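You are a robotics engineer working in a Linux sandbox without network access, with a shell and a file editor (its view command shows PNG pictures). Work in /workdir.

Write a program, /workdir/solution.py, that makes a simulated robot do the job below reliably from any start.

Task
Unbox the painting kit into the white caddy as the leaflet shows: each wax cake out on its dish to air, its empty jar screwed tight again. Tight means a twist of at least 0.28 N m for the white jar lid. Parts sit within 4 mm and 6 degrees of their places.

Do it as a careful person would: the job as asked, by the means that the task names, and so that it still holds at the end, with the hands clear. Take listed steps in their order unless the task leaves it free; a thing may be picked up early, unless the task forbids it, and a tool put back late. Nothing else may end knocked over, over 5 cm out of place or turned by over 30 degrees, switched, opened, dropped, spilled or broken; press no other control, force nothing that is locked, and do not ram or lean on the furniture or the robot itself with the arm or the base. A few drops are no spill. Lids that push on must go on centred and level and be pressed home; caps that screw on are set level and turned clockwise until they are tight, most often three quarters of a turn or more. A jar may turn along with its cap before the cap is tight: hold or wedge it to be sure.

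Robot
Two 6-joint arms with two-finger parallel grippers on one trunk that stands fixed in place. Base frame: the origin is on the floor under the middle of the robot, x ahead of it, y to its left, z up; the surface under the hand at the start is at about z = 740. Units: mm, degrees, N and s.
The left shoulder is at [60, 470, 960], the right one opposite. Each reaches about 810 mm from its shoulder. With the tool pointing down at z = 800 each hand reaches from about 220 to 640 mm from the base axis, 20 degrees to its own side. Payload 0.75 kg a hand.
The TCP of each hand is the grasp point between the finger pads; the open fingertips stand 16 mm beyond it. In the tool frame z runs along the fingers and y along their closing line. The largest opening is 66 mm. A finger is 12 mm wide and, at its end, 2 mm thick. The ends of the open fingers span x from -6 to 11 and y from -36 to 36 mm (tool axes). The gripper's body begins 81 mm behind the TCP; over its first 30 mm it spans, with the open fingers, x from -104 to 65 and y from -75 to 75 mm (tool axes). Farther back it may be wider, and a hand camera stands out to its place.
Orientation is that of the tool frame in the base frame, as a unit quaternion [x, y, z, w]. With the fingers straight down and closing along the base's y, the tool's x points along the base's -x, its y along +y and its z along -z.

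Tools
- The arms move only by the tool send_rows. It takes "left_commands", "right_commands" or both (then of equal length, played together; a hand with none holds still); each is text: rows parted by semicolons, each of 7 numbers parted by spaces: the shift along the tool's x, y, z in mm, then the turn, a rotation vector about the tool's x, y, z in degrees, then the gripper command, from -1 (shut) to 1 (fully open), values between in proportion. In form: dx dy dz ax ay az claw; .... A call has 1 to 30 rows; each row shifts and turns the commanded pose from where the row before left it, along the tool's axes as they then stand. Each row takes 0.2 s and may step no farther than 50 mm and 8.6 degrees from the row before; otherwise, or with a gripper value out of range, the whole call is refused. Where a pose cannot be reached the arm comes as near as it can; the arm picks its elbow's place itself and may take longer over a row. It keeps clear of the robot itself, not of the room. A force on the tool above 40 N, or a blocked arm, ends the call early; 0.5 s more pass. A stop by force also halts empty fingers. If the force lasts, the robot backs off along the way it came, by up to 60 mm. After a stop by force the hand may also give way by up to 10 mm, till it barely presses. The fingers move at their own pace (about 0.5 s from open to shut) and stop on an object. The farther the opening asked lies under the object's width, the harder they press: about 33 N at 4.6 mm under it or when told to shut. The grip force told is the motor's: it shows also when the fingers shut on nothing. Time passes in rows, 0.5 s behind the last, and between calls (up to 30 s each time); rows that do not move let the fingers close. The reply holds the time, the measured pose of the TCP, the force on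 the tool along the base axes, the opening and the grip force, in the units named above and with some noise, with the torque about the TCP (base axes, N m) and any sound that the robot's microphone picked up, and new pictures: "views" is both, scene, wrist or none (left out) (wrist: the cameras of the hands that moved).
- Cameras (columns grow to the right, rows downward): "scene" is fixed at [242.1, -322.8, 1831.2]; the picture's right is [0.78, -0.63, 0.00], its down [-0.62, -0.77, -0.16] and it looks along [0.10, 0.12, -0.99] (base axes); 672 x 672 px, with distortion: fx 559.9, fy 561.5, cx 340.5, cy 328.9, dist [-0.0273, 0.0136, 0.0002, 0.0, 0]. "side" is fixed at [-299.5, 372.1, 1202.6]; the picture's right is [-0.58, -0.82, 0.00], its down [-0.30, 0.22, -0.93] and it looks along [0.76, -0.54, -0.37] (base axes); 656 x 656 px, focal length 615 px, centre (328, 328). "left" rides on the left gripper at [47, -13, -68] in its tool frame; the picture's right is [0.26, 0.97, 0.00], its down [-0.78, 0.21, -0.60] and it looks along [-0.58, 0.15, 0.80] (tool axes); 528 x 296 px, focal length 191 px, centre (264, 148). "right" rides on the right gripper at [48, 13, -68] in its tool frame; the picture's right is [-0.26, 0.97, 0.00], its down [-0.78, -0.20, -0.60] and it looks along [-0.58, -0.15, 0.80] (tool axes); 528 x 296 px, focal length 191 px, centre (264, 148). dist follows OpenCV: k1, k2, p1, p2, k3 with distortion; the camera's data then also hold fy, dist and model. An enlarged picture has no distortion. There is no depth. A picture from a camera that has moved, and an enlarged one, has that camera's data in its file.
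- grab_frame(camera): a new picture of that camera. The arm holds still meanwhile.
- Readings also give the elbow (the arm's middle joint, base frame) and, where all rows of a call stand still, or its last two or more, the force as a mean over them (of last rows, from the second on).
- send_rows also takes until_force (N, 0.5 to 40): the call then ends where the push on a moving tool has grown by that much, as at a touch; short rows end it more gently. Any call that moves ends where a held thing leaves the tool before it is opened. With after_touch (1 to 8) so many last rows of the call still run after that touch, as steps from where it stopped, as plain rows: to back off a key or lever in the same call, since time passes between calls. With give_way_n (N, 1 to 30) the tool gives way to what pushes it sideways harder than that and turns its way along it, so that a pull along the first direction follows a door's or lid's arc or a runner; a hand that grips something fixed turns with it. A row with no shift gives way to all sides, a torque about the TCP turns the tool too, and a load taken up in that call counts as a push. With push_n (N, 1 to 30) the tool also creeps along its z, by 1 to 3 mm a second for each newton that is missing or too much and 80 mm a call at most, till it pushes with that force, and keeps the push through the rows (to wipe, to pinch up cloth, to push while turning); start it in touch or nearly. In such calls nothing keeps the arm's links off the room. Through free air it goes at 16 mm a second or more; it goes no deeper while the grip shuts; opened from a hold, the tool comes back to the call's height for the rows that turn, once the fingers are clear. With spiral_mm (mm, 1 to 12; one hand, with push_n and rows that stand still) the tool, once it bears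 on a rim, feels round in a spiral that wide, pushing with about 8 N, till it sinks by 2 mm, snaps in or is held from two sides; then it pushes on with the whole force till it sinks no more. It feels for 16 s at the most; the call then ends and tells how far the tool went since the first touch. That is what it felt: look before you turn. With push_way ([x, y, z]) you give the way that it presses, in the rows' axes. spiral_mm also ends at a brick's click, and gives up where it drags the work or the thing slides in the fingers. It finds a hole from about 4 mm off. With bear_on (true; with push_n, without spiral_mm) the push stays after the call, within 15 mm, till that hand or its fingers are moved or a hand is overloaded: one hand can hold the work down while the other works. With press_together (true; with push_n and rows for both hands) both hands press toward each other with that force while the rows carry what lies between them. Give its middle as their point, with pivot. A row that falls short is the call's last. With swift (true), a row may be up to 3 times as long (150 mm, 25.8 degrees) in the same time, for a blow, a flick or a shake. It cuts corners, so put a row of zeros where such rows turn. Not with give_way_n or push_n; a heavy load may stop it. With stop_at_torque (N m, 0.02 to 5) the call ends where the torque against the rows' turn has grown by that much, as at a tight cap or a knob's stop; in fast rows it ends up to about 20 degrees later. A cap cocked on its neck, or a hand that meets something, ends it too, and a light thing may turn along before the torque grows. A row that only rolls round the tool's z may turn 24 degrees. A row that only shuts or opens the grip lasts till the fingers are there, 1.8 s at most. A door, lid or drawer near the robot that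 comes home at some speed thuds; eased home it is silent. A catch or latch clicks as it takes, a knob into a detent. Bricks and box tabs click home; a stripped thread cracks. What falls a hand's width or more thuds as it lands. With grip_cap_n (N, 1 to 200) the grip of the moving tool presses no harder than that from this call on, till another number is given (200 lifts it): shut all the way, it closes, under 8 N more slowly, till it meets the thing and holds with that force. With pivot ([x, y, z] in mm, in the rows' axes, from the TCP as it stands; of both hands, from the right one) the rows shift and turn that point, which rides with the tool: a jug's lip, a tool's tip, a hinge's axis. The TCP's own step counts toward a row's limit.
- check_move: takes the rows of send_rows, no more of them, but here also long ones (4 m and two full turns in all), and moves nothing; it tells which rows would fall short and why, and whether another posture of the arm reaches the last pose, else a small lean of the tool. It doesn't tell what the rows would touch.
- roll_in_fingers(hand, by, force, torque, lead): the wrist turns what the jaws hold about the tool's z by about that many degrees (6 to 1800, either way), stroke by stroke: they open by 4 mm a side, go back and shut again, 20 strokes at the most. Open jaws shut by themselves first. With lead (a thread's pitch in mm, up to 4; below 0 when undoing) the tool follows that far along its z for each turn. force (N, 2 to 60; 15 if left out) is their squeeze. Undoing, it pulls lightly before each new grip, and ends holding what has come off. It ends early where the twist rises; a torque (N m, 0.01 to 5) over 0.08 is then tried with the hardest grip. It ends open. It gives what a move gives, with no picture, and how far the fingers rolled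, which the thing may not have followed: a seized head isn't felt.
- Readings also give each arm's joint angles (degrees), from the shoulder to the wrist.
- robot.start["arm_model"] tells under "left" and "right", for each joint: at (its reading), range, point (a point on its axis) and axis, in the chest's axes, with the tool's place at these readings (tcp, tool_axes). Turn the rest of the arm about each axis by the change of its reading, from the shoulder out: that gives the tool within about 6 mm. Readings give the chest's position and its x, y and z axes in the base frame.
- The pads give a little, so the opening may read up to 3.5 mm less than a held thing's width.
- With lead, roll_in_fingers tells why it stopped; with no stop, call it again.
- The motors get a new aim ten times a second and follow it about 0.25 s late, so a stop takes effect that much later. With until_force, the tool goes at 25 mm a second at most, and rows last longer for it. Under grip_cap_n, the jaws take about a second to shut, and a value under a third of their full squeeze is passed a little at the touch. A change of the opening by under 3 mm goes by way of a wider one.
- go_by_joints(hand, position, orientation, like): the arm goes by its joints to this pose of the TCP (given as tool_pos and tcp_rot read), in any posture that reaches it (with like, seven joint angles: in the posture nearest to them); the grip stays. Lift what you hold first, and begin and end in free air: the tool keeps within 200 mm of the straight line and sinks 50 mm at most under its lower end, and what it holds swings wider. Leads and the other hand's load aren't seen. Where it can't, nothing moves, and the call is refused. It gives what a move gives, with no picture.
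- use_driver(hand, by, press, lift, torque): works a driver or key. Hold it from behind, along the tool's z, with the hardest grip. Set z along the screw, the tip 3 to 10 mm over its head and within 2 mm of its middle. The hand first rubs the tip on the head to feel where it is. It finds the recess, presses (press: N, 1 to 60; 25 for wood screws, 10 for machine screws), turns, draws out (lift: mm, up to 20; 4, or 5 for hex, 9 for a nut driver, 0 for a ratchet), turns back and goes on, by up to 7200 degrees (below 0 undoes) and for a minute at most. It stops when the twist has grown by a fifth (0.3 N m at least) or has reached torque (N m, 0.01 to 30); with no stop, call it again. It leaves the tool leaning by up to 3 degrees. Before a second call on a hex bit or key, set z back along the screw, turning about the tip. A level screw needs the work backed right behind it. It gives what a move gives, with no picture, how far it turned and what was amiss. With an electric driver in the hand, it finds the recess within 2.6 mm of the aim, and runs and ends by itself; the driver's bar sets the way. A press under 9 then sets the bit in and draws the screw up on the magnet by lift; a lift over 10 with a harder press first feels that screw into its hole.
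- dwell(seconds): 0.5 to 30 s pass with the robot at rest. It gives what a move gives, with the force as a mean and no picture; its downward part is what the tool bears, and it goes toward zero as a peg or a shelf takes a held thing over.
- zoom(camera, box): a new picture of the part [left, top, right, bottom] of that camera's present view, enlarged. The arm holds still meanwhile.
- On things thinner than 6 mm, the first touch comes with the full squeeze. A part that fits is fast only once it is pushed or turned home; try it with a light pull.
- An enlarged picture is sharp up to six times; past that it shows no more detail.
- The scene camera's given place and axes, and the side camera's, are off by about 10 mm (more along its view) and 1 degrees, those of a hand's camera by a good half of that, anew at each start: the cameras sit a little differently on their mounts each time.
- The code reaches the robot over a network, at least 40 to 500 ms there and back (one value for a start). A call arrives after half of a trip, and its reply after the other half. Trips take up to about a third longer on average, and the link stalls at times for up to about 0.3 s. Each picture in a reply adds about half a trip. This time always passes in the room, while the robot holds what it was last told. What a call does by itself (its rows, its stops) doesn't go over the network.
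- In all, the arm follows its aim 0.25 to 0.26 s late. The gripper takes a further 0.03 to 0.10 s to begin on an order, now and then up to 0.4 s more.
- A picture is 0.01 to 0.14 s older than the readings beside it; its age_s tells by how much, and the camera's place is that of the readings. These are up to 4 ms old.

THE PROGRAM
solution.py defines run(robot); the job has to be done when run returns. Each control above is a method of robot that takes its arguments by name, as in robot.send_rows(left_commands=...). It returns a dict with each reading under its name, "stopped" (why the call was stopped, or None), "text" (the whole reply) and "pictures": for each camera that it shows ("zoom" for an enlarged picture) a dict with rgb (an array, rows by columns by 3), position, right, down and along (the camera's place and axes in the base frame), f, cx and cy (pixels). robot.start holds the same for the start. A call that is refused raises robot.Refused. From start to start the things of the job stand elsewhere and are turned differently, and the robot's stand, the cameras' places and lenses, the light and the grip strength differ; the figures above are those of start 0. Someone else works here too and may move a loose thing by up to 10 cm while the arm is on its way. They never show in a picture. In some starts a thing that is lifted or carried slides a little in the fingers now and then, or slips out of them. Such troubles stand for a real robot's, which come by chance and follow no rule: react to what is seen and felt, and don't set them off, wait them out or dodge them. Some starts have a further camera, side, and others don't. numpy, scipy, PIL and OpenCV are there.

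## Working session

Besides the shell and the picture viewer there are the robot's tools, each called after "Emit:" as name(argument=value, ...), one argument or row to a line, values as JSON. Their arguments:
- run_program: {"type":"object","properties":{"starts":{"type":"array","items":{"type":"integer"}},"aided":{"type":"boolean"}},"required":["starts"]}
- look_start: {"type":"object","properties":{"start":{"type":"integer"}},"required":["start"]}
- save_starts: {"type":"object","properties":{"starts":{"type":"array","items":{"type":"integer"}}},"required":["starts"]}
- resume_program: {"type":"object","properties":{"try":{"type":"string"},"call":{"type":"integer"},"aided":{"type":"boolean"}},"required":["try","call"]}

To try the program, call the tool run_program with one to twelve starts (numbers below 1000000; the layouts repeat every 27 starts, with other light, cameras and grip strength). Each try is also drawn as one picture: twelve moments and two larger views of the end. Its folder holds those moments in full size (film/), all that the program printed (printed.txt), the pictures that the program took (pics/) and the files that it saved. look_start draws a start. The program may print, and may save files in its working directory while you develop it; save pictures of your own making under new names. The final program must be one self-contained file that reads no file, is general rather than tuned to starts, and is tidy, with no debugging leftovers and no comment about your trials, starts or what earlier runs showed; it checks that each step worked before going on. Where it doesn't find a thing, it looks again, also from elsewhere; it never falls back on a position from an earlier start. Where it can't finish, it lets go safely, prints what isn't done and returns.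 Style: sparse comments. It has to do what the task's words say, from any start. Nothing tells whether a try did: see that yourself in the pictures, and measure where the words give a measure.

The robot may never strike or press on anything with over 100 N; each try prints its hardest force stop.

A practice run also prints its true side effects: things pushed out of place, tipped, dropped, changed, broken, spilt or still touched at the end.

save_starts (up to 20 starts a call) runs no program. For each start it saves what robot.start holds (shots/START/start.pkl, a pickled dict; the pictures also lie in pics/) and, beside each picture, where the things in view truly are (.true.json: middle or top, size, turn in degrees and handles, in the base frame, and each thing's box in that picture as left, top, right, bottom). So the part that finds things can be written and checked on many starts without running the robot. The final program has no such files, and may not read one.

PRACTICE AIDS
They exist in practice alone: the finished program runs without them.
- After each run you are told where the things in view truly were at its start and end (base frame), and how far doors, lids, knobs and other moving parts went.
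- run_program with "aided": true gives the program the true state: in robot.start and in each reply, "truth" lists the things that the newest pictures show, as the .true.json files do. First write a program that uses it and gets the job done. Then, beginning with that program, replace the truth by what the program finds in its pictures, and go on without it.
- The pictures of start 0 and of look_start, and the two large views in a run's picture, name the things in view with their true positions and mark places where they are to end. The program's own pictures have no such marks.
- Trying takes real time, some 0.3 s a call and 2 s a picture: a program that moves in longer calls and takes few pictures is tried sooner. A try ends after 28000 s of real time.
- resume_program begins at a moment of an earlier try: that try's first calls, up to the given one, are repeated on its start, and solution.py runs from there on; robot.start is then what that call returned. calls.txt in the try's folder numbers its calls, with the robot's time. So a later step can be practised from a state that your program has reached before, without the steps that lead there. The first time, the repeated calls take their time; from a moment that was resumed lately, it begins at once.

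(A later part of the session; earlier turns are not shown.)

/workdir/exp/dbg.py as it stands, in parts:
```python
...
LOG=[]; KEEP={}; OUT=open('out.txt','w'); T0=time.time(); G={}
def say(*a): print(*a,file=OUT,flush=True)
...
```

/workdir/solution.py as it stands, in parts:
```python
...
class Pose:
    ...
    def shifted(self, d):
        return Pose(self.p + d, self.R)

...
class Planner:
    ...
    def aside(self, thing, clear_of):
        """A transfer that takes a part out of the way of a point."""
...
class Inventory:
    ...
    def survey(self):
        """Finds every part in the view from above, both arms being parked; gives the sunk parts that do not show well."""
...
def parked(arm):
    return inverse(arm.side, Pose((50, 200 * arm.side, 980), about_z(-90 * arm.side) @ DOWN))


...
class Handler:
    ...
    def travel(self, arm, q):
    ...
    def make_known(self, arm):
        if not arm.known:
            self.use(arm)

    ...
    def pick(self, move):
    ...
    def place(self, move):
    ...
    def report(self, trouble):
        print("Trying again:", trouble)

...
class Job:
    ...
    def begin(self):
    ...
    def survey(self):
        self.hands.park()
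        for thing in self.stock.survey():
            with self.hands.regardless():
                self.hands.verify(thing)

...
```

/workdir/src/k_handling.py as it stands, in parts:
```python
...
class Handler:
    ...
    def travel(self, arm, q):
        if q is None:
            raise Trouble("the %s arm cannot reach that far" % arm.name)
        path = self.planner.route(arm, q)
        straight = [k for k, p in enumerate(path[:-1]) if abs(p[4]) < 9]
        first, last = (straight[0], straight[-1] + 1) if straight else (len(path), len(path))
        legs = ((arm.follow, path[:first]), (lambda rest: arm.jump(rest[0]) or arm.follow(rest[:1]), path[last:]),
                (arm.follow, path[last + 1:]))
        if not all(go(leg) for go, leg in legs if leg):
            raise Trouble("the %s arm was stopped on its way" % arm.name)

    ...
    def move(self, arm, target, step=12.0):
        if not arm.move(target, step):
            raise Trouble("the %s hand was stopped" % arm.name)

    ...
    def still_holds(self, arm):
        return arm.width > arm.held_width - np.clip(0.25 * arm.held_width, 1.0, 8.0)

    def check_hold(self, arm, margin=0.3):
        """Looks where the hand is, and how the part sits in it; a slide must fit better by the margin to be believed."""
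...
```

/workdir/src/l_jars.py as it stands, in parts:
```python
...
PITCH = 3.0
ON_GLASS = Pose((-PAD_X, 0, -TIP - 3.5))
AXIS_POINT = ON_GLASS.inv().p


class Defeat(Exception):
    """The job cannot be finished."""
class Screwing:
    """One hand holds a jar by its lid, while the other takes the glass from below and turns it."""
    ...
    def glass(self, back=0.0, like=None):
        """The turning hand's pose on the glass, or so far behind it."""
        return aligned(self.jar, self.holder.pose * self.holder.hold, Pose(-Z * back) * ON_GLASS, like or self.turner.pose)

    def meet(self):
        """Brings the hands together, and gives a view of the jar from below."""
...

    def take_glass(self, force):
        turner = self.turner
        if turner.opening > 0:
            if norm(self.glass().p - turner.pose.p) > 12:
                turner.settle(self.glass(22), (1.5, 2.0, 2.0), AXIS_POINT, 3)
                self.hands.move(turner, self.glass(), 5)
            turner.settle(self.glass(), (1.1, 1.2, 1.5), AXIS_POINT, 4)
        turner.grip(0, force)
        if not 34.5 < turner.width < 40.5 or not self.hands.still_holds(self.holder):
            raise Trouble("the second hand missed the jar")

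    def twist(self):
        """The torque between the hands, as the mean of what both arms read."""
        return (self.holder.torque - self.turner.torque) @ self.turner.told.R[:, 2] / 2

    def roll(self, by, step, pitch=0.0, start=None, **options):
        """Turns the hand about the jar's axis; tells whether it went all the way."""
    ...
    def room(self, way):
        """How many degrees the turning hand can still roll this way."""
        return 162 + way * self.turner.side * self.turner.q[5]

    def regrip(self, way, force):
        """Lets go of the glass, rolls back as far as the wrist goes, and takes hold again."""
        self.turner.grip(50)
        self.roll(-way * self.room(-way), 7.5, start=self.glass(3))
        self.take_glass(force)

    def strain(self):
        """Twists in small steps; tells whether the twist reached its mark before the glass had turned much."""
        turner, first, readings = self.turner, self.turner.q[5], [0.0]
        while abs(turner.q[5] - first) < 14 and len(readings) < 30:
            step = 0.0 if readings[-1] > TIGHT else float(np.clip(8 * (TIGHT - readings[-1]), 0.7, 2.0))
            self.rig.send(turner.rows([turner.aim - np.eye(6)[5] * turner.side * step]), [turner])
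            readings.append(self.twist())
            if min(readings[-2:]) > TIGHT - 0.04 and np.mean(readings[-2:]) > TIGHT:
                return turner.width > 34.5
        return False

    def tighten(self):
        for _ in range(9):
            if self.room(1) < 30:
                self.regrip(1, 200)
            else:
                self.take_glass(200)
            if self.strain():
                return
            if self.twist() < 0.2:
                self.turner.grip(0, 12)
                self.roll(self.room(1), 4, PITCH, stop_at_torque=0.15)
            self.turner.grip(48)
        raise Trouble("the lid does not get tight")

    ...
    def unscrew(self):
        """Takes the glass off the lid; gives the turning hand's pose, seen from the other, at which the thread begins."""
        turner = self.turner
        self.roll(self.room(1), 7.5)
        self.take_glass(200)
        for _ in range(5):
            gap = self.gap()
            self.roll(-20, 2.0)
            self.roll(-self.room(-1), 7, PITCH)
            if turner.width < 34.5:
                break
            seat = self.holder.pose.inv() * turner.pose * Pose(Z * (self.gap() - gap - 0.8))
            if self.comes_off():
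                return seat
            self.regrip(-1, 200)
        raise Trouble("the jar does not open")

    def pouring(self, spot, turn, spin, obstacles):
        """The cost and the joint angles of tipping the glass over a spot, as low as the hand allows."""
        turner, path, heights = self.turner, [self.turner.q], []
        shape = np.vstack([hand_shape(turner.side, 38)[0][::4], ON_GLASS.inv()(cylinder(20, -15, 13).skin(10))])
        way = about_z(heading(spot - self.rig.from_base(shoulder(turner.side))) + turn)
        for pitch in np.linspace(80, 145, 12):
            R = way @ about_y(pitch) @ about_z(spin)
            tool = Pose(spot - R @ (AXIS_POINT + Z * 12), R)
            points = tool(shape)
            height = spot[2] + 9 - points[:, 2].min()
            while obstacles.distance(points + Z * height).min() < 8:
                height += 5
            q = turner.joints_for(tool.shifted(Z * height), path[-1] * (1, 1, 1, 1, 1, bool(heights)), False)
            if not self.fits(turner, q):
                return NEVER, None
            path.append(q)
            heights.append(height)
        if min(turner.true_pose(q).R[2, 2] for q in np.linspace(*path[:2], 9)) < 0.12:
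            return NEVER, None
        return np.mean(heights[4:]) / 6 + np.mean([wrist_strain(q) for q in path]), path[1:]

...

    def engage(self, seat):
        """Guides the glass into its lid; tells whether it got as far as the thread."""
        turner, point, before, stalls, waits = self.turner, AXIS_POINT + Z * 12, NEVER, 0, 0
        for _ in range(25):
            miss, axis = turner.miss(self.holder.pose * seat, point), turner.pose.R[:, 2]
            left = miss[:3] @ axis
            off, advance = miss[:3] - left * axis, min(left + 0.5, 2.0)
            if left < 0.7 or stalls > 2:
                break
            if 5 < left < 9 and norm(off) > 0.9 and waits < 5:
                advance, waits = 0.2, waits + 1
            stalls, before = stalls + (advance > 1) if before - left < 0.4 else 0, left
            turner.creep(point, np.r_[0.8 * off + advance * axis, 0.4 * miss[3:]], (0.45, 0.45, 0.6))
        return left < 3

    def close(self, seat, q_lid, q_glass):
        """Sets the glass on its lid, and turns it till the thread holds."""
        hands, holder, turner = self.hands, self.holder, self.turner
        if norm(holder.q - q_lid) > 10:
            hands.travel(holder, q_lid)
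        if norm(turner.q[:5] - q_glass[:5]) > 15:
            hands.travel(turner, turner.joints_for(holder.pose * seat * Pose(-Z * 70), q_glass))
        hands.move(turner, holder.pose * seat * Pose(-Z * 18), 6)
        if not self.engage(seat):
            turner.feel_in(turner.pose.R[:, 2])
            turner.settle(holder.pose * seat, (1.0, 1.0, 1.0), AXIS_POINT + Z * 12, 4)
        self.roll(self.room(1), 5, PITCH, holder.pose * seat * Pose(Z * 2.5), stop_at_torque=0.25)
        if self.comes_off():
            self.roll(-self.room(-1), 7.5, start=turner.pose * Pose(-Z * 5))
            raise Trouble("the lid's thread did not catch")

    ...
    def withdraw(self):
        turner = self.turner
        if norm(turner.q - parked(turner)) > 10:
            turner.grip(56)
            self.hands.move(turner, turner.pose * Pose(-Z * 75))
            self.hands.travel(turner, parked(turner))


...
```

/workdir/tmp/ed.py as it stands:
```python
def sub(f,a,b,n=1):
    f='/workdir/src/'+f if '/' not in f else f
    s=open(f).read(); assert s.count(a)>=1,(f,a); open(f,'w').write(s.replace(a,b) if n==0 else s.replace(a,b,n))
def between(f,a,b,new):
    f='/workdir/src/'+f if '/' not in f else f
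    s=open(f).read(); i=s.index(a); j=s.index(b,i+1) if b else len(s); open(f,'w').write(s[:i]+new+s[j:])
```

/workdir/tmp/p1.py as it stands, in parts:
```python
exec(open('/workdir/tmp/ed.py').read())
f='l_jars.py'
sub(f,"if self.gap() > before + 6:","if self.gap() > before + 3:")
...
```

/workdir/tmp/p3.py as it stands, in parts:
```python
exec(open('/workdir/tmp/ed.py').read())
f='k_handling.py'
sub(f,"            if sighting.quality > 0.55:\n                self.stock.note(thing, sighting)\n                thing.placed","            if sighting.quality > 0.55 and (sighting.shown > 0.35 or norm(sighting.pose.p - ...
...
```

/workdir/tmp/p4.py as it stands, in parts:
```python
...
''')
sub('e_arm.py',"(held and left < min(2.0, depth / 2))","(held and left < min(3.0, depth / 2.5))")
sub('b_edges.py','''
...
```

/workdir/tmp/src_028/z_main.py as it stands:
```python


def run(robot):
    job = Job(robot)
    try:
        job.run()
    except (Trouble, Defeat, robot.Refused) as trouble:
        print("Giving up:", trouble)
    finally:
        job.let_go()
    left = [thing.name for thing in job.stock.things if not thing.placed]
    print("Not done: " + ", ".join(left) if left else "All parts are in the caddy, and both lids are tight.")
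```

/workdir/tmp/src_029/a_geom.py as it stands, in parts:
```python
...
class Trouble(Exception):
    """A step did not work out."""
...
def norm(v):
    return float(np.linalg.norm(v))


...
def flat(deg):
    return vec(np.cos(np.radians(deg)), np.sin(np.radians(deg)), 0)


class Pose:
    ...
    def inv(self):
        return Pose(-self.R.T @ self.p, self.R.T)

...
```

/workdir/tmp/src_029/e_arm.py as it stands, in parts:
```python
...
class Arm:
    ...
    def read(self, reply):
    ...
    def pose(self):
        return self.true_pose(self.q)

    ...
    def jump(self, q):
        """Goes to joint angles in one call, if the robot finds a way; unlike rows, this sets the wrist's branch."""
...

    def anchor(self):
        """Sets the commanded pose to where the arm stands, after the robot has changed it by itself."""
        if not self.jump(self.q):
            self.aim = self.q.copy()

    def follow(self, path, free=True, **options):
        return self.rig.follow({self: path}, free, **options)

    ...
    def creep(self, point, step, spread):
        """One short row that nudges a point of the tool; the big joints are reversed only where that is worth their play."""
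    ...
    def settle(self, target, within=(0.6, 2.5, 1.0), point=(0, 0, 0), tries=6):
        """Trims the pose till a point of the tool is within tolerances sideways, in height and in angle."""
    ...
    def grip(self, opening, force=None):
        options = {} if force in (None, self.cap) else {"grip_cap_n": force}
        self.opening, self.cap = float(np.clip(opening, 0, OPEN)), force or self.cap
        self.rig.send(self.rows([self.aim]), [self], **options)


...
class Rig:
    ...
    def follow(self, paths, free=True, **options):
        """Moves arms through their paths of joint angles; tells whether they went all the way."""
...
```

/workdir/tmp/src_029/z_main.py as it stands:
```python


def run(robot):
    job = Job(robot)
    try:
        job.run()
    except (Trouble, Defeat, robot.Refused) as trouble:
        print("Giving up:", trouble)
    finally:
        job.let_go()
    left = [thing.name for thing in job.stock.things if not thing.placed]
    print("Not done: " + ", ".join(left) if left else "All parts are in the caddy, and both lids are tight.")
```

```bash
cd /workdir; python3 - <<'E'
import pickle,numpy as np
np.set_printoptions(suppress=True,linewidth=200,precision=1)
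L=pickle.load(open('runs/030_start60/log.pkl','rb'))
for n in range(168,len(L)+1):
    e=L[n-1]; print(n,e['c'],{k:(v.count(';')+1 if isinstance(v,str) else v) for k,v in e['k'].items()},e['q']['right'],e['aim']['right'],e['r']['stopped'])
print(L[172]['r']['text'][:900])
E
grep -h "out of reach" runs/02[5-9]*/out.txt runs/030*/out.txt | cut -c1-200
```

```text
168 send_rows {'right_commands': 6} [  41.2   49.7   54.2  -64.6  -85.3 -163.3] [  41.1   48.8   53.5  -65.   -85.2 -163. ] None
169 send_rows {'right_commands': 9} [  37.9   48.6   58.1  -65.5  -89.7 -165. ] [  37.9   47.6   58.1  -65.6  -89.7 -164.9] None
170 send_rows {'left_commands': 9} [  37.9   48.5   58.3  -65.5  -89.8 -165. ] [  37.9   47.6   58.1  -65.6  -89.7 -164.9] None
171 send_rows {'left_commands': 15} [  37.9   48.5   58.3  -65.5  -89.9 -165. ] [  37.9   47.6   58.1  -65.6  -89.7 -164.9] None
172 send_rows {'right_commands': 23} [ 62.8  19.5  87.1 -34.  -15.8 -90.4] [ 62.8  18.9  86.6 -35.5 -15.1 -88.3] None
173 send_rows {'right_commands': 6} [ 67.6  13.6  93.  -18.6  -0.6 -84.1] [ 72.4   7.9  97.7 -24.1  14.1 -58.1] None
174 go_by_joints {'hand': 1, 'position': [291.42471503187744, 93.57725149282584, 1102.5560863159362], 'like': [67.63758396986394, 13.465175459653018, 0.0, 92.37741367663367, -18.695214022629873, -0.35764022665580575, -83.49625313590805], 'orientation': [0.7929417556998174, -0.06996001706692423, 0.178996558641588, -0.5781947769343436]} [ 67.6  13.7  93.1 -17.9  -0.4 -84.7] [ 72.4   7.9  97.7 -24.1  14.1 -58.1] None
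time: 424.3
left_tool_pos: [59.8, 197.5, 983.6]
left_tcp_rot: [0.698, 0.716, 0.006, 0.021]
left_ft_force: [0.3, 0.0, -0.3]
left_ft_torque: [-0.06, 0.03, -0.03]
left_gripper_width: 41.4
left_grip_force: 32.3
left_joint angles: [91.7, -15.0, 0.0, 120.9, -2.4, 73.0, 3.7]
left_elbow: [60.9, 490.0, 1264.9]
right_tool_pos: [291.1, 92.7, 1096.9]
right_tcp_rot: [0.796, -0.067, 0.179, -0.574]
right_ft_force: [1.6, 6.7, -1.7]
right_ft_torque: [0.13, -0.08, 0.05]
right_gripper_width: 36.7
right_grip_force: 32.8
right_joint angles: [67.6, 13.7, 0.0, 92.9, -18.6, -0.6, -84.1]
right_elbow: [109.1, -351.0, 1237.0]
right hand out of reach, approached as far as the arm can: row 4 (row 4: the arm can't take that pose from this posture; short by 18.0 mm and 7.0 degrees)
right joints allow a turn about the tool's z of: [360.0, -170.0]
chest position: [0.1, -0.1, 960.0]
chest axes: [[1.0, 0.0, 0.0], [0.0, 1.
   ! 184 send_rows ["right hand out of reach, approached as far as the arm can: row 1 (row 1: the arm can't take that pose from this posture; short by 0.0 mm and 3.0 degrees)"]
   ! 173 send_rows ["right hand out of reach, approached as far as the arm can: row 4 (row 4: the arm can't take that pose from this posture; short by 18.0 mm and 7.0 degrees)"]
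```

```bash
cd /workdir; cp -r src tmp/src_030; cat > /tmp/e.py <<'E'
exec(open('/workdir/tmp/ed.py').read())
f='l_jars.py'
sub(f,'''AXIS_POINT = ON_GLASS.inv().p
''','''AXIS_POINT = ON_GLASS.inv().p
MOUTH_POINT = AXIS_POINT + 12 * Z
FEELING = [r * flat(a) for r, step in ((0.0, 180), (1.2, 50), (2.2, 30), (3.2, 24)) for a in range(0, 360, step)]
''')
between(f,'    def take_glass(self, force):','    def twist(self):','''    def take_glass(self):
        turner = self.turner
        if turner.opening > 0:
            if norm(self.glass().p - turner.pose.p) > 12:
                turner.settle(self.glass(22), (1.5, 2.0, 2.0), AXIS_POINT, 3)
                self.hands.move(turner, self.glass(), 5)
            turner.settle(self.glass(), (1.1, 1.2, 1.5), AXIS_POINT, 4)
        turner.grip(0, 200)
        if not 34.5 < turner.width < 40.5 or not self.hands.still_holds(self.holder):
            raise Trouble("the second hand missed the jar")

''')
between(f,'    def regrip(self, way, force):','    def strain(self):','''    def regrip(self, way):
        """Lets go of the glass, rolls back behind it as far as the wrist goes, and takes hold again."""
        turner = self.turner
        turner.grip(56)
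        self.hands.move(turner, turner.pose * Pose(-Z * 28))
        self.hands.check_hold(self.holder, 0.4)
        self.roll(-way * self.room(-way), 7.5, start=self.glass(28))
        self.take_glass()

''')
sub(f,'''                self.regrip(1, 200)
            else:
                self.take_glass(200)''','''                self.regrip(1)
            else:
                self.take_glass()''')
sub(f,'''                self.turner.grip(0, 12)
                self.roll(self.room(1), 4, PITCH, stop_at_torque=0.15)''','''                self.roll(self.room(1), 2.5, PITCH, stop_at_torque=0.15)''')
sub(f,'self.take_glass(200)','self.take_glass()')
sub(f,'self.regrip(-1, 200)','self.regrip(-1)')
sub(f,'R @ (AXIS_POINT + Z * 12)','R @ MOUTH_POINT')
between(f,'    def engage(self, seat):','    def close(self','''    def engage(self, seat):
        """Guides the glass into its lid, feeling round on the rim with a light push; tells whether it reached the thread."""
        holder, turner, offsets = self.holder, self.turner, iter(FEELING)
        at_rest, offset, felt, inside = [holder.force], np.zeros(3), False, 0
        for _ in range(70):
            miss, axis = turner.miss(holder.pose * seat * Pose(offset), MOUTH_POINT), turner.pose.R[:, 2]
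            left = miss[:3] @ axis
            at_rest += [holder.force] * int(left > 8)
            push, off = (holder.force - np.mean(at_rest, 0)) @ axis, miss[:3] - left * axis
            inside = (inside + 1) * (left < 3.5)
            if left < 0.7 or inside > 4:
                return True
            advance = min(left + 0.5, 2.0) if inside or left > 8 else float(np.clip(0.45 * (2.2 - push), -0.8, 1.0))
            turner.creep(MOUTH_POINT, np.r_[(0.3 if inside else 0.8) * off + advance * axis, 0.4 * miss[3:]], (0.45, 0.45, 0.6))
            felt = felt or (left < 8 and push > 1.5)
            if felt and not inside:
                offset = next(offsets, None)
                if offset is None:
                    break
        return False

''')
between(f,'        if not self.engage(seat):','        self.roll(self.room(1), 5','''        if not self.engage(seat):
            raise Trouble("the glass does not go into its lid")
''')
sub(f,'''self.roll(self.room(1), 5, PITCH, holder.pose * seat * Pose(Z * 2.5), stop_at_torque=0.25)''','''self.roll(self.room(1), 5, PITCH, turner.pose * Pose(Z * (2.5 + (turner.pose.inv() * holder.pose * seat).p[2])), stop_at_torque=0.25)''')
f='k_handling.py'
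sub(f,'''        legs = ((arm.follow, path[:first]), (lambda rest: arm.jump(rest[0]) or arm.follow(rest[:1]), path[last:]),
                (arm.follow, path[last + 1:]))
''','''        legs = (arm.follow, path[:first]), (lambda rest: arm.cross(rest[0]), path[last:]), (arm.follow, path[last + 1:])
''')
f='e_arm.py'
sub(f,'''    def anchor(self):''','''    def cross(self, q):
        """Goes to joint angles that lie beyond a straight wrist, where rows must not roll it."""
        return self.jump(q) or self.follow([np.where((0, 0, 0, 1, 0, 1), self.q, q), q])

    def anchor(self):''')
E
python3 /tmp/e.py; grep -n "def flat" -A3 src/a_geom.py; grep -n "def close" -B2 -A22 src/l_jars.py
```

```text
66:def flat(deg):
67-    return vec(np.cos(np.radians(deg)), np.sin(np.radians(deg)), 0)
68-
69-
253-        return False
254-
255:    def close(self, seat, q_lid, q_glass):
256-        """Sets the glass on its lid, and turns it till the thread holds."""
257-        hands, holder, turner = self.hands, self.holder, self.turner
258-        if norm(holder.q - q_lid) > 10:
259-            hands.travel(holder, q_lid)
260-        if norm(turner.q[:5] - q_glass[:5]) > 15:
261-            hands.travel(turner, turner.joints_for(holder.pose * seat * Pose(-Z * 70), q_glass))
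262-        hands.move(turner, holder.pose * seat * Pose(-Z * 18), 6)
263-        if not self.engage(seat):
264-            raise Trouble("the glass does not go into its lid")
265-        self.roll(self.room(1), 5, PITCH, turner.pose * Pose(Z * (2.5 + (turner.pose.inv() * holder.pose * seat).p[2])), stop_at_torque=0.25)
266-        if self.comes_off():
267-            self.roll(-self.room(-1), 7.5, start=turner.pose * Pose(-Z * 5))
268-            raise Trouble("the lid's thread did not catch")
269-
270-    def abandon(self):
271-        """Lays the glass down, and leaves the other hand to do the same with the lid."""
272-        hands, holder, turner = self.hands, self.holder, self.turner
273-        holder.hold = holder.hold * Pose(Z * 19)
274-        hands.move(turner, turner.pose * Pose(-Z * 35), 6)
275-        hands.travel(holder, parked(holder))
276-        self.pour(self.way_to_pour())
277-        turner.grip(56)
```

```bash
cd /workdir; cat > /tmp/e.py <<'E'
exec(open('/workdir/tmp/ed.py').read())
f='l_jars.py'
sub(f,'''        self.roll(self.room(1), 5, PITCH, turner.pose * Pose(Z * (2.5 + (turner.pose.inv() * holder.pose * seat).p[2])), stop_at_torque=0.25)''','''        left = (turner.pose.inv() * holder.pose * seat).p[2]
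        self.roll(self.room(1), 5, PITCH, turner.pose * Pose(Z * (left + 2.5)), stop_at_torque=0.25)''')
E
python3 /tmp/e.py
cat > exp/e15.py <<'E'
@guarded
def run(robot):
    job=Job(robot); job.begin(); hands=job.hands
    for _ in range(4):
        jars=[t for t in job.stock.things if isinstance(t,Jar) and t.pose is not None]
        moves=[m for m in (job.stock.planner.aside(j,j.pose.p) for j in jars) if m and m.grip.tilt<60]
        m=min(moves,key=lambda m:m.cost); s=Screwing(hands,m); holder,turner=s.holder,s.turner
        hands.make_known(turner)
        try: hands.pick(m); break
        except Replan as t: hands.report(t)
    say('JAR',m.arm.name,m.grip.tilt)
    holder.grip(0,200); holder.held_width=holder.width
    s.meet()
    for k in range(4):
        say('CYCLE',k,len(LOG))
        seat=s.unscrew(); q_lid,q_glass,axis=holder.q,turner.q,turner.pose.R[:,2]
        hands.move(turner,turner.pose.shifted(-35*axis),6); hands.move(holder,holder.pose.shifted(60*axis))
        s.jar.pose=None
        hands.travel(holder,parked(holder)); hands.travel(turner,parked(turner)); job.stock.survey() if k==0 else None
        for _ in range(4):
            try: s.close(seat,q_lid,q_glass); break
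            except Trouble as t: hands.report(t)
        else: return say('FAILED')
        s.tighten(); say('CLOSED',len(LOG)); turner.grip(56); hands.check_hold(holder,0.4); hands.move(turner,s.glass(30))
    s.withdraw(); hands.place(m); say('END')
E
./build.sh src/z_main.py exp/dbg.py exp/e15.py; python3 -c "import ast;ast.parse(open('solution.py').read())"
```

```text
(no output)
```

Emit:
run_program(
  starts=[54,55,56,57,59,60,61],
  aided=true,
)

```text
start 54: the program ran to its end; ended at 894 s after 470 calls; force stops 0; side effects: none; picture: runs/031_start54/film.png
truly, at the start (base frame, mm): wax jar middle [391.0, 209.0, 767.0], turned -45.0 degrees; pink wax cake middle [365.0, 175.0, 758.0], turned -90.0 degrees; lilac sorting tray middle [423.0, 80.0, 761.0], turned -116.0 degrees; pink placing pen middle [427.0, -382.0, 778.0], turned 90.0 degrees; pink drill tube middle [551.0, -584.0, 767.0], turned 128.0 degrees; wax jar middle [339.0, 264.0, 754.0], turned -142.0 degrees; blue wax cake middle [365.0, 79.0, 758.0], turned -90.0 degrees; lilac sorting tray middle [521.0, 135.0, 761.0], turned -79.0 degrees; blue placing pen middle [427.0, -492.0, 778.0], turned 90.0 degrees; blue drill tube middle [478.0, -346.0, 780.0], turned 7.0 degrees; guarded tweezers middle [427.0, -437.0, 774.0], turned 90.0 degrees; white jar lid middle [391.0, 209.0, 778.0], turned -45.0 degrees; white jar lid middle [339.0, 264.0, 765.0], turned -142.0 degrees; unboxing project board middle [445.0, -155.0, 744.0], turned -90.0 degrees; white desk caddy middle [470.0, -155.0, 775.0], turned -90.0 degrees; purple kit carton middle [445.0, 127.0, 759.0], turned -90.0 degrees
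truly, at the end (base frame, mm): wax jar middle [391.0, 209.0, 767.0], turned -45.0 degrees; pink wax cake middle [365.0, 175.0, 758.0], turned -90.0 degrees; lilac sorting tray middle [423.0, 80.0, 761.0], turned -117.0 degrees; pink placing pen middle [427.0, -382.0, 778.0], turned 90.0 degrees; pink drill tube middle [551.0, -584.0, 767.0], turned 128.0 degrees; wax jar middle [341.0, 112.0, 767.0], turned -142.0 degrees; blue wax cake middle [365.0, 79.0, 758.0], turned -90.0 degrees; lilac sorting tray middle [521.0, 135.0, 761.0], turned -79.0 degrees; blue placing pen middle [427.0, -492.0, 778.0], turned 90.0 degrees; blue drill tube middle [478.0, -346.0, 780.0], turned 7.0 degrees; guarded tweezers middle [427.0, -437.0, 774.0], turned 90.0 degrees; white jar lid middle [391.0, 209.0, 778.0], turned -45.0 degrees; white jar lid middle [341.0, 112.0, 778.0], turned -69.0 degrees; purple kit carton middle [445.0, 127.0, 759.0], turned -90.0 degrees; unboxing project board middle [445.0, -155.0, 744.0], turned -90.0 degrees; white desk caddy middle [470.0, -155.0, 775.0], turned -90.0 degrees

start 55: the program ran to its end; ended at 941 s after 524 calls; force stops 0; side effects: none; picture: runs/031_start55/film.png
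truly, at the start (base frame, mm): wax jar middle [289.0, 363.0, 758.0], turned 166.0 degrees; pink wax cake middle [315.0, 275.0, 758.0], turned -90.0 degrees; lilac sorting tray middle [400.0, 227.0, 761.0], turned -90.0 degrees; pink placing pen middle [377.0, -283.0, 778.0], turned 90.0 degrees; pink drill tube middle [261.0, -146.0, 776.0], turned -9.0 degrees; wax jar middle [320.0, 230.0, 767.0], turned 66.0 degrees; blue wax cake middle [315.0, 179.0, 758.0], turned -90.0 degrees; lilac sorting tray middle [480.0, 227.0, 761.0], turned -90.0 degrees; blue placing pen middle [377.0, -393.0, 778.0], turned 90.0 degrees; blue drill tube middle [552.0, -431.0, 776.0], turned -156.0 degrees; guarded tweezers middle [377.0, -337.0, 774.0], turned 90.0 degrees; white jar lid middle [289.0, 366.0, 769.0], turned 166.0 degrees; white jar lid middle [320.0, 230.0, 778.0], turned 66.0 degrees; white desk caddy middle [420.0, -55.0, 775.0], turned -90.0 degrees; unboxing project board middle [395.0, -55.0, 744.0], turned -90.0 degrees; purple kit carton middle [395.0, 227.0, 759.0], turned -90.0 degrees
truly, at the end (base frame, mm): wax jar middle [289.0, 363.0, 758.0], turned 166.0 degrees; pink wax cake middle [315.0, 275.0, 758.0], turned -90.0 degrees; lilac sorting tray middle [400.0, 227.0, 761.0], turned -90.0 degrees; pink placing pen middle [377.0, -283.0, 778.0], turned 90.0 degrees; pink drill tube middle [261.0, -146.0, 776.0], turned -9.0 degrees; wax jar middle [268.0, -24.0, 763.0], turned 41.0 degrees; blue wax cake middle [315.0, 179.0, 758.0], turned -90.0 degrees; lilac sorting tray middle [480.0, 227.0, 761.0], turned -90.0 degrees; blue placing pen middle [377.0, -393.0, 778.0], turned 90.0 degrees; blue drill tube middle [552.0, -431.0, 776.0],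 turned -156.0 degrees; guarded tweezers middle [377.0, -337.0, 774.0], turned 90.0 degrees; white jar lid middle [289.0, 366.0, 769.0], turned 166.0 degrees; white jar lid middle [268.0, -24.0, 774.0], turned -25.0 degrees; unboxing project board middle [395.0, -55.0, 744.0], turned -90.0 degrees; white desk caddy middle [420.0, -55.0, 775.0], turned -90.0 degrees; purple kit carton middle [395.0, 227.0, 759.0], turned -90.0 degrees

start 56: the program ran to its end; ended at 967 s after 435 calls; force stops 0; side effects: none; picture: runs/031_start56/film.png
truly, at the start (base frame, mm): wax jar middle [321.0, 178.0, 767.0], turned 61.0 degrees; pink wax cake middle [315.0, 275.0, 758.0], turned -90.0 degrees; lilac sorting tray middle [415.0, 168.0, 761.0], turned 90.0 degrees; pink placing pen middle [377.0, -283.0, 778.0], turned 90.0 degrees; pink drill tube middle [545.0, -215.0, 776.0], turned 161.0 degrees; wax jar middle [291.0, 36.0, 763.0], turned -109.0 degrees; blue wax cake middle [320.0, 178.0, 762.0], turned -18.0 degrees; lilac sorting tray middle [492.0, 243.0, 761.0], turned 78.0 degrees; blue placing pen middle [377.0, -393.0, 778.0], turned 90.0 degrees; blue drill tube middle [569.0, -342.0, 767.0], turned -141.0 degrees; guarded tweezers middle [377.0, -337.0, 774.0], turned 90.0 degrees; white jar lid middle [321.0, 178.0, 778.0], turned 61.0 degrees; white jar lid middle [291.0, 36.0, 774.0], turned -109.0 degrees; purple kit carton middle [395.0, 227.0, 759.0], turned -90.0 degrees; white desk caddy middle [420.0, -55.0, 775.0], turned -90.0 degrees; unboxing project board middle [395.0, -55.0, 744.0], turned -90.0 degrees
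truly, at the end (base frame, mm): wax jar middle [321.0, 178.0, 767.0], turned 61.0 degrees; pink wax cake middle [322.0, 260.0, 758.0], turned -107.0 degrees; lilac sorting tray middle [415.0, 168.0, 761.0], turned 90.0 degrees; pink placing pen middle [377.0, -283.0, 778.0], turned 90.0 degrees; pink drill tube middle [545.0, -215.0, 776.0], turned 161.0 degrees; wax jar middle [326.0, 293.0, 767.0], turned -63.0 degrees; blue wax cake middle [321.0, 177.0, 762.0], turned -18.0 degrees; lilac sorting tray middle [492.0, 243.0, 761.0], turned 78.0 degrees; blue placing pen middle [377.0, -393.0, 778.0], turned 90.0 degrees; blue drill tube middle [569.0, -342.0, 767.0], turned -141.0 degrees; guarded tweezers middle [377.0, -337.0, 774.0], turned 90.0 degrees; white jar lid middle [321.0, 178.0, 778.0], turned 61.0 degrees; white jar lid middle [326.0, 293.0, 780.0], turned -101.0 degrees; purple kit carton middle [395.0, 227.0, 759.0], turned -90.0 degrees; pink t-shirt middle [564.0, 485.0, 776.0], its own corners (two of the hem, then the upper outer ends) [[557.0, 549.0, 745.0], [544.0, 517.0, 746.0], [583.0, 407.0, 745.0], [532.0, 563.0, 746.0]], the middle of its top edge [596.0, 544.0, 777.0], 20% lying open; unboxing project board middle [395.0, -55.0, 744.0], turned -90.0 degrees

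start 57: the program ran to its end; ended at 824 s after 430 calls; force stops 1, the hardest at 44 N; side effects: none; picture: runs/031_start57/film.png
truly, at the start (base frame, mm): wax jar middle [290.0, 34.0, 763.0], turned 143.0 degrees; pink wax cake middle [316.0, 276.0, 758.0], turned -95.0 degrees; lilac sorting tray middle [401.0, 227.0, 761.0], turned -90.0 degrees; pink placing pen middle [377.0, -282.0, 778.0], turned 90.0 degrees; pink drill tube middle [553.0, -431.0, 776.0], turned 84.0 degrees; wax jar middle [340.0, 254.0, 773.0], turned -126.0 degrees; blue wax cake middle [315.0, 179.0, 758.0], turned -90.0 degrees; lilac sorting tray middle [480.0, 227.0, 761.0], turned -90.0 degrees; blue placing pen middle [377.0, -392.0, 778.0], turned 90.0 degrees; blue drill tube middle [383.0, -429.0, 780.0], turned -61.0 degrees; guarded tweezers middle [377.0, -337.0, 774.0], turned 90.0 degrees; white jar lid middle [290.0, 34.0, 774.0], turned 143.0 degrees; white jar lid middle [344.0, 244.0, 775.0], turned -126.0 degrees; purple kit carton middle [395.0, 227.0, 759.0], turned -90.0 degrees; white desk caddy middle [420.0, -55.0, 775.0], turned -90.0 degrees; unboxing project board middle [395.0, -55.0, 744.0], turned -90.0 degrees
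truly, at the end (base frame, mm): wax jar middle [284.0, -175.0, 763.0], turned 164.0 degrees; pink wax cake middle [316.0, 276.0, 758.0], turned -95.0 degrees; lilac sorting tray middle [401.0, 227.0, 761.0], turned -90.0 degrees; pink placing pen middle [377.0, -282.0, 778.0], turned 90.0 degrees; pink drill tube middle [553.0, -431.0, 776.0], turned 84.0 degrees; wax jar middle [340.0, 254.0, 773.0], turned -126.0 degrees; blue wax cake middle [315.0, 179.0, 758.0], turned -90.0 degrees; lilac sorting tray middle [480.0, 227.0, 761.0], turned -90.0 degrees; blue placing pen middle [377.0, -392.0, 778.0], turned 90.0 degrees; blue drill tube middle [383.0, -429.0, 780.0], turned -61.0 degrees; guarded tweezers middle [377.0, -337.0, 774.0], turned 90.0 degrees; white jar lid middle [284.0, -175.0, 774.0], turned -77.0 degrees; white jar lid middle [344.0, 244.0, 775.0], turned -126.0 degrees; unboxing project board middle [395.0, -55.0, 744.0], turned -90.0 degrees; white desk caddy middle [420.0, -55.0, 775.0], turned -90.0 degrees; upturned carton top middle [395.0, -337.0, 763.0], turned -90.0 degrees

start 59: the program ran to its end; ended at 902 s after 443 calls; force stops 0; side effects: none; picture: runs/031_start59/film.png
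truly, at the start (base frame, mm): wax jar middle [358.0, 312.0, 767.0], turned 38.0 degrees; pink wax cake middle [365.0, 275.0, 758.0], turned -90.0 degrees; lilac sorting tray middle [424.0, 254.0, 761.0], turned 88.0 degrees; pink placing pen middle [427.0, -283.0, 778.0], turned 90.0 degrees; pink drill tube middle [567.0, -361.0, 780.0], turned 124.0 degrees; wax jar middle [315.0, 18.0, 763.0], turned 150.0 degrees; blue wax cake middle [365.0, 179.0, 758.0], turned -90.0 degrees; lilac sorting tray middle [525.0, 155.0, 761.0], turned -168.0 degrees; blue placing pen middle [427.0, -393.0, 778.0], turned 90.0 degrees; blue drill tube middle [640.0, -363.0, 752.0], turned -91.0 degrees; guarded tweezers middle [427.0, -337.0, 774.0], turned 90.0 degrees; white jar lid middle [358.0, 312.0, 778.0], turned 38.0 degrees; white jar lid middle [315.0, 18.0, 774.0], turned 150.0 degrees; purple kit carton middle [445.0, 227.0, 759.0], turned -90.0 degrees; upturned carton top middle [445.0, -337.0, 763.0], turned -90.0 degrees; white desk caddy middle [470.0, -55.0, 775.0], turned -90.0 degrees
truly, at the end (base frame, mm): wax jar middle [331.0, 315.0, 767.0], turned 34.0 degrees; pink wax cake middle [335.0, 278.0, 758.0], turned -93.0 degrees; lilac sorting tray middle [393.0, 254.0, 761.0], turned 85.0 degrees; pink placing pen middle [427.0, -283.0, 778.0], turned 90.0 degrees; pink drill tube middle [567.0, -361.0, 780.0], turned 124.0 degrees; wax jar middle [306.0, 225.0, 767.0], turned 48.0 degrees; blue wax cake middle [330.0, 182.0, 758.0], turned -93.0 degrees; lilac sorting tray middle [489.0, 150.0, 761.0], turned -171.0 degrees; blue placing pen middle [427.0, -393.0, 778.0], turned 90.0 degrees; blue drill tube middle [640.0, -363.0, 752.0], turned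 -91.0 degrees; guarded tweezers middle [427.0, -337.0, 774.0], turned 90.0 degrees; white jar lid middle [331.0, 315.0, 778.0], turned 34.0 degrees; white jar lid middle [306.0, 225.0, 778.0], turned 128.0 degrees; purple kit carton middle [412.0, 227.0, 759.0], turned -93.0 degrees; unboxing project board middle [445.0, -55.0, 744.0], turned -90.0 degrees; white desk caddy middle [470.0, -55.0, 775.0], turned -90.0 degrees

start 60: the program ran to its end; ended at 992 s after 432 calls; force stops 0; side effects: none; picture: runs/031_start60/film.png
truly, at the start (base frame, mm): wax jar middle [359.0, 73.0, 763.0], turned -63.0 degrees; pink wax cake middle [415.0, 275.0, 758.0], turned -90.0 degrees; lilac sorting tray middle [492.0, 177.0, 761.0], turned -97.0 degrees; pink placing pen middle [477.0, -283.0, 778.0], turned 90.0 degrees; pink drill tube middle [388.0, -307.0, 780.0], turned 90.0 degrees; wax jar middle [533.0, 268.0, 767.0], turned 37.0 degrees; blue wax cake middle [415.0, 179.0, 758.0], turned -90.0 degrees; lilac sorting tray middle [585.0, 185.0, 761.0], turned -178.0 degrees; blue placing pen middle [477.0, -393.0, 778.0], turned 90.0 degrees; blue drill tube middle [686.0, -368.0, 767.0], turned 170.0 degrees; guarded tweezers middle [477.0, -337.0, 774.0], turned 90.0 degrees; white jar lid middle [359.0, 73.0, 774.0], turned -63.0 degrees; white jar lid middle [533.0, 268.0, 778.0], turned 37.0 degrees; unboxing project board middle [495.0, -55.0, 744.0], turned -90.0 degrees; white desk caddy middle [520.0, -55.0, 775.0], turned -90.0 degrees; upturned carton top middle [495.0, -337.0, 763.0], turned -90.0 degrees
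truly, at the end (base frame, mm): wax jar middle [359.0, 73.0, 763.0], turned -63.0 degrees; pink wax cake middle [405.0, 273.0, 758.0], turned -90.0 degrees; lilac sorting tray middle [483.0, 176.0, 761.0], turned -96.0 degrees; pink placing pen middle [477.0, -283.0, 778.0], turned 90.0 degrees; pink drill tube middle [388.0, -307.0, 780.0], turned 90.0 degrees; wax jar middle [371.0, 197.0, 767.0], turned 60.0 degrees; blue wax cake middle [406.0, 177.0, 758.0], turned -90.0 degrees; lilac sorting tray middle [576.0, 185.0, 761.0], turned -178.0 degrees; blue placing pen middle [477.0, -393.0, 778.0], turned 90.0 degrees; blue drill tube middle [686.0, -368.0, 767.0], turned 170.0 degrees; guarded tweezers middle [477.0, -337.0, 774.0], turned 90.0 degrees; white jar lid middle [359.0, 73.0, 774.0], turned -63.0 degrees; white jar lid middle [371.0, 197.0, 778.0], turned 157.0 degrees; purple kit carton middle [485.0, 225.0, 759.0], turned -89.0 degrees; unboxing project board middle [495.0, -55.0, 744.0], turned -90.0 degrees; white desk caddy middle [520.0, -55.0, 775.0], turned -90.0 degrees

start 61: the program ran to its end; ended at 864 s after 428 calls; force stops 0; side effects: none; picture: runs/031_start61/film.png
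truly, at the start (base frame, mm): wax jar middle [348.0, 364.0, 754.0], turned 162.0 degrees; pink wax cake middle [365.0, 275.0, 758.0], turned -90.0 degrees; lilac sorting tray middle [450.0, 227.0, 761.0], turned -90.0 degrees; pink placing pen middle [427.0, -283.0, 778.0], turned 90.0 degrees; pink drill tube middle [600.0, -406.0, 776.0], turned 84.0 degrees; wax jar middle [332.0, 236.0, 767.0], turned 141.0 degrees; blue wax cake middle [365.0, 179.0, 758.0], turned -90.0 degrees; lilac sorting tray middle [531.0, 282.0, 761.0], turned 73.0 degrees; blue placing pen middle [427.0, -393.0, 778.0], turned 90.0 degrees; blue drill tube middle [405.0, -496.0, 752.0], turned 178.0 degrees; guarded tweezers middle [427.0, -337.0, 774.0], turned 90.0 degrees; white jar lid middle [348.0, 364.0, 765.0], turned 162.0 degrees; white jar lid middle [332.0, 236.0, 778.0], turned 141.0 degrees; purple kit carton middle [445.0, 227.0, 759.0], turned -90.0 degrees; unboxing project board middle [445.0, -55.0, 744.0], turned -90.0 degrees; white desk caddy middle [470.0, -55.0, 775.0], turned -90.0 degrees
truly, at the end (base frame, mm): wax jar middle [327.0, 6.0, 763.0], turned -43.0 degrees; pink wax cake middle [365.0, 275.0, 758.0], turned -90.0 degrees; lilac sorting tray middle [450.0, 227.0, 761.0], turned -90.0 degrees; pink placing pen middle [427.0, -283.0, 778.0], turned 90.0 degrees; pink drill tube middle [600.0, -406.0, 776.0], turned 84.0 degrees; wax jar middle [332.0, 236.0, 767.0], turned 141.0 degrees; blue wax cake middle [365.0, 179.0, 758.0], turned -90.0 degrees; lilac sorting tray middle [531.0, 282.0, 761.0], turned 73.0 degrees; blue placing pen middle [427.0, -393.0, 778.0], turned 90.0 degrees; blue drill tube middle [405.0, -496.0, 752.0], turned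 178.0 degrees; guarded tweezers middle [427.0, -337.0, 774.0], turned 90.0 degrees; white jar lid middle [327.0, 6.0, 774.0], turned 78.0 degrees; white jar lid middle [332.0, 236.0, 778.0], turned 141.0 degrees; unboxing project board middle [445.0, -55.0, 744.0], turned -90.0 degrees; white desk caddy middle [470.0, -55.0, 775.0], turned -90.0 degrees; purple kit carton middle [445.0, 227.0, 759.0], turned -90.0 degrees
```

```bash
cd /workdir; for s in 54 55 56 57 59 60 61; do echo == $s; grep -h "CYCLE\|CLOSED\|TROUBLE\|FAILED\|CRASH\|^END\|^   !" runs/031_start$s/out.txt | grep -v "\[.hardest press" | cut -c1-130 | tr '\n' '|' | cut -c1-1100; echo; done
```

```text
== 54
TROUBLE 32 Replan the jar is not where it was thought to be|CYCLE 0 47|TROUBLE 106 Trouble the lid's thread did not catch|   ! 146 send_rows ['stopped in row 9 (right hand): the torque grew by the amount asked; the commanded pose is now the measured on|CLOSED 154|CYCLE 1 157|   ! 244 send_rows ['stopped in row 8 (right hand): the torque grew by the amount asked; the commanded pose is now the measured on|CLOSED 257|CYCLE 2 260|   ! 344 send_rows ['stopped in row 10 (right hand): the torque grew by the amount asked; the commanded pose is now the measured o|CLOSED 352|CYCLE 3 355|   ! 436 send_rows ['stopped in row 10 (right hand): the torque grew by the amount asked; the commanded pose is now the measured o|CLOSED 445|END|

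== 55
CYCLE 0 44|   ! 126 send_rows ['stopped in row 8 (right hand): the torque grew by the amount asked; the commanded pose is now the measured on|CLOSED 139|CYCLE 1 142|   ! 217 send_rows ['stopped in row 7 (right hand): the torque grew by the amount asked; the commanded pose is now the measured on|CLOSED 231|CYCLE 2 234|   ! 284 send_rows ['stopped in row 15 (right hand): the torque grew by the amount asked; the commanded pose is now the measured o|   ! 318 send_rows ['stopped in row 11 (right hand): the torque grew by the amount asked; the commanded pose is now the measured o|CLOSED 337|CYCLE 3 340|TROUBLE 426 Trouble the glass does not go into its lid|   ! 487 send_rows ['stopped in row 11 (right hand): the torque grew by the amount asked; the commanded pose is now the measured o|CLOSED 505|END|

== 56
CYCLE 0 44|   ! 127 send_rows ['stopped in row 7 (right hand): the torque grew by the amount asked; the commanded pose is now the measured on|CLOSED 140|CYCLE 1 143|   ! 222 send_rows ['stopped in row 8 (right hand): the torque grew by the amount asked; the commanded pose is now the measured on|CLOSED 232|CYCLE 2 235|   ! 292 send_rows ['stopped in row 14 (right hand): the torque grew by the amount asked; the commanded pose is now the measured o|   ! 325 send_rows ['stopped in row 8 (right hand): the torque grew by the amount asked; the commanded pose is now the measured on|CLOSED 334|CYCLE 3 337|   ! 398 send_rows ['stopped in row 5 (right hand): the torque grew by the amount asked; the commanded pose is now the measured on|CLOSED 414|END|

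== 57
CYCLE 0 43|   ! 124 send_rows ['stopped in row 10 (left hand): the torque grew by the amount asked; the commanded pose is now the measured on|CLOSED 131|CYCLE 1 134|   ! 214 send_rows ['stopped in row 8 (left hand): the torque grew by the amount asked; the commanded pose is now the measured one|CLOSED 223|CYCLE 2 226|   ! 307 send_rows ['stopped in row 8 (left hand): the torque grew by the amount asked; the commanded pose is now the measured one|CLOSED 314|CYCLE 3 317|   ! 391 send_rows ['stopped in row 8 (left hand): the torque grew by the amount asked; the commanded pose is now the measured one|CLOSED 402|   ! 416 send_rows ['stopped in row 1 (right hand): the force on the tool passed its limit at 44 N (the readings are from after th|END|

== 59
CYCLE 0 43|   ! 126 send_rows ['stopped in row 8 (right hand): the torque grew by the amount asked; the commanded pose is now the measured on|CLOSED 134|CYCLE 1 137|   ! 213 send_rows ['stopped in row 8 (right hand): the torque grew by the amount asked; the commanded pose is now the measured on|CLOSED 224|CYCLE 2 227|   ! 299 send_rows ['stopped in row 8 (right hand): the torque grew by the amount asked; the commanded pose is now the measured on|CLOSED 310|CYCLE 3 313|   ! 401 send_rows ['stopped in row 8 (right hand): the torque grew by the amount asked; the commanded pose is now the measured on|CLOSED 413|END|

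== 60
CYCLE 0 45|   ! 124 send_rows ['stopped in row 9 (right hand): the torque grew by the amount asked; the commanded pose is now the measured on|CLOSED 132|CYCLE 1 135|   ! 213 send_rows ['stopped in row 9 (right hand): the torque grew by the amount asked; the commanded pose is now the measured on|CLOSED 221|CYCLE 2 224|   ! 300 send_rows ['stopped in row 9 (right hand): the torque grew by the amount asked; the commanded pose is now the measured on|CLOSED 315|CYCLE 3 318|   ! 395 send_rows ['stopped in row 8 (right hand): the torque grew by the amount asked; the commanded pose is now the measured on|CLOSED 408|END|

== 61
CYCLE 0 44|   ! 123 send_rows ['stopped in row 6 (right hand): the torque grew by the amount asked; the commanded pose is now the measured on|CLOSED 137|CYCLE 1 140|   ! 213 send_rows ['stopped in row 7 (right hand): the torque grew by the amount asked; the commanded pose is now the measured on|CLOSED 224|CYCLE 2 227|   ! 301 send_rows ['stopped in row 8 (right hand): the torque grew by the amount asked; the commanded pose is now the measured on|CLOSED 314|CYCLE 3 317|   ! 399 send_rows ['stopped in row 8 (right hand): the torque grew by the amount asked; the commanded pose is now the measured on|CLOSED 411|END|
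```

```bash
cd /workdir; for s in 54 55 56 57 59 60 61; do grep -h "engage" runs/031_start$s/out.txt | awk -v s=$s '{printf "%s %s n=%d; ", s, $2, (NF-2)/3}'; echo; done; tail -42 runs/031_start56/out.txt | cut -c1-260
```

```text
54 True n=12; 54 True n=14; 54 True n=22; 54 True n=18; 54 True n=15; 
55 True n=15; 55 True n=16; 55 True n=15; 55 False n=51; 55 True n=37; 
56 True n=18; 56 True n=14; 56 True n=18; 56 True n=24; 
57 True n=15; 57 True n=14; 57 True n=15; 57 True n=14; 
59 True n=17; 59 True n=15; 59 True n=11; 59 True n=27; 
60 True n=12; 60 True n=15; 60 True n=12; 60 True n=13; 
61 True n=14; 61 True n=18; 61 True n=18; 61 True n=24; 
  grip 344 (0, 200) 36.3 F [-1.9 -4.8  1.3]
  gap 344 -0.3 [-1.9 -4.8  1.3] [ 0.6  1.  -0.2]
  roll 345 [-20.   2.] True q5 145.7 tw -0.05 w 36.3 rel [0.01 0.8  0.04] F [-2.9 -5.3  1.2]
  roll 347 [-307.7    7. ] True q5 -162.1 tw -0.02 w 35.9 rel [-1.13 -0.62 -2.57] F [-2.8 -0.6  3. ]
  gap 347 2.6 [-2.8 -0.6  3. ] [ 0.3 -1.9 -2. ]
  gap 347 2.6 [-2.8 -0.6  3. ] [ 0.3 -1.9 -2. ]
  gap 348 3.1 [ 2.1 16.4  1.6] [ -0.9 -10.1  -4.4]
  grip 350 (56,) 56.2 F [0.3 0.3 0.6]
  look 352 left  [-0.02 -0.09 -0.19 -0.    0.09  0.02] F [ 0.3  1.  -0.4]
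  hold q 0.83 shown 0.74 d [ 0.05  0.01 -0.    0.   -0.    0.  ] w 41.1 [-132.16  130.25 1101.67] tilt 60.9 err [-0.13  3.94  1.94] true tilt 60 yaw 3.0
  roll 354 [325.    7.5] True q5 161.9 tw -0.0 w 56.2 rel [ -0.26  -1.9  -28.11] F [-2.2 -3.3  2.5]
  settle [1.71 5.08 3.5 ] -> [ 1.15 -0.32  0.88  0.15 -0.19 -0.5 ] 0.9 in 1 F [-2.5 -3.3  0.4]
  settle [0.39 1.22 1.44] -> [ 0.07 -0.77 -0.43 -0.01 -0.11  0.17] 0.7 in 1 F [-2.7 -5.4  1. ]
  grip 358 (0, 200) 36.6 F [-2.2 -4.7  1.1]
  gap 358 -1.1 [-2.2 -4.7  1.1] [ 0.6  0.6 -0.3]
  roll 359 [-20.   2.] True q5 144.5 tw -0.05 w 36.6 rel [0.28 0.95 1.02] F [ 0.  -1.2  1.1]
  roll 361 [-306.5    7. ] True q5 -162.3 tw -0.0 w 36.6 rel [ 0.07 -0.27 -3.4 ] F [-2.2 -3.1  0.9]
  gap 361 3.4 [-2.2 -3.1  0.9] [ 0.1 -0.9 -0.5]
  gap 361 3.4 [-2.2 -3.1  0.9] [ 0.1 -0.9 -0.5]
  gap 362 15.6 [ 3.5  5.  -2.6] [ 0.4 -0.8  0.3]
  engage True (-4.8 0.1 -18.8) (-6.9 0.5 -18.0) (-2.7 0.2 -16.1) (0.8 -0.4 -14.5) (0.3 -1.3 -13.8) (2.2 -1.3 -10.1) (-0.3 1.1 -8.4) (-0.1 -0.1 -5.9) (-0.2 -0.3 -5.8) (-0.1 -0.4 -5.6) (0.0 -0.4 -5.6) (0.2 -0.0 -5.5) (0.3 0.1 -5.6) (0.5 0.2 -5.5) (0.3 0.4 -5.4) 
   ! 398 send_rows ['stopped in row 5 (right hand): the torque grew by the amount asked; the commanded pose is now the measured one']
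  roll 399 [319.1   5. ] False q5 7.8 tw 0.07 w 36.3 rel [ 2.62 -1.49  2.44] F [-0.5 -1.3  1.4]
  gap 399 -2.4 [-0.5 -1.3  1.4] [ 1.5  0.2 -1.5]
  gap 400 -2.1 [ 2.3 14.4  4. ] [-0.1 -7.9 -4.7]
  grip 402 (0, 200) 36.3 F [-2.6 -5.4  2.3]
  strain True w 36.3 [(8.0, 0.03, 0.01), (8.7, 0.17, 0.18), (9.6, 0.34, 0.24), (10.1, 0.31, 0.25), (10.8, 0.3, 0.22), (12.3, 0.35, 0.26), (12.7, 0.32, 0.23), (13.6, 0.36, 0.3), (13.7, 0.43, 0.32), (14.8, 0.36, 0.34), (15.2, 0.36, 0.31), (15.9, 0.45, 0.33), (16
CLOSED 414
  grip 415 (56,) 56.2 F [-0.4  0.   1. ]
  look 416 left  [ 0.06  0.08 -0.08 -0.05  0.08  0.09] F [ 0.5 -0.4  0. ]
  hold q 0.70 shown 0.74 d [ 0.02 -0.03 -0.01 -0.   -0.01 -0.  ] w 41.1 [-129.    134.97 1097.83] tilt 60.0 err [0.07 2.67 1.08] true tilt 60 yaw -163.0
  grip 418 (56,) 56.2 F [1.3 0.5 1.6]
  look 424 left  [-0.53  0.21  0.29  0.01  0.04 -0.1 ] F [ 0.2 -1.3  1.1]
  hold q 0.90 shown 0.74 d [-1.13  0.08  1.64  0.01 -0.01  0.01] w 41.1 [-101.28  352.25  785.27] tilt 4.6 err [0.6  0.27 1.77] true tilt 5 yaw -61.0
  look 426 left  [ 0.04 -0.06  0.19 -0.01 -0.02 -0.02] F [-3.8  0.5  8.3]
  hold q 0.90 shown 0.74 d [ 0.1  -0.02 -0.27 -0.   -0.03 -0.  ] w 41.1 [-99.86 352.11 771.99] tilt 4.3 err [ 0.03 -0.87  2.49] true tilt 4 yaw -62.0
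  ease False (-0.3, 2.0) (-46.1 15.4 3.0 F0) (-41.9 13.2 2.5 F16) (-39.6 11.1 2.1 F17)
  grip 429 (55,) 55.1 F [-1.2  1.3  1.7]
  look 431 left  [-0.37  0.2  -0.11 -0.01  0.01 -0.03] F [ 0.3 -0.1 -4.8]
  seek jar q 0.69 shown 0.98 tint 1.00 [-93.57 348.02 768.58] tilt 0.0 err [0.43 0.02 0.08] true tilt 0 yaw -63.0 
END
real 1702.35204911232
```

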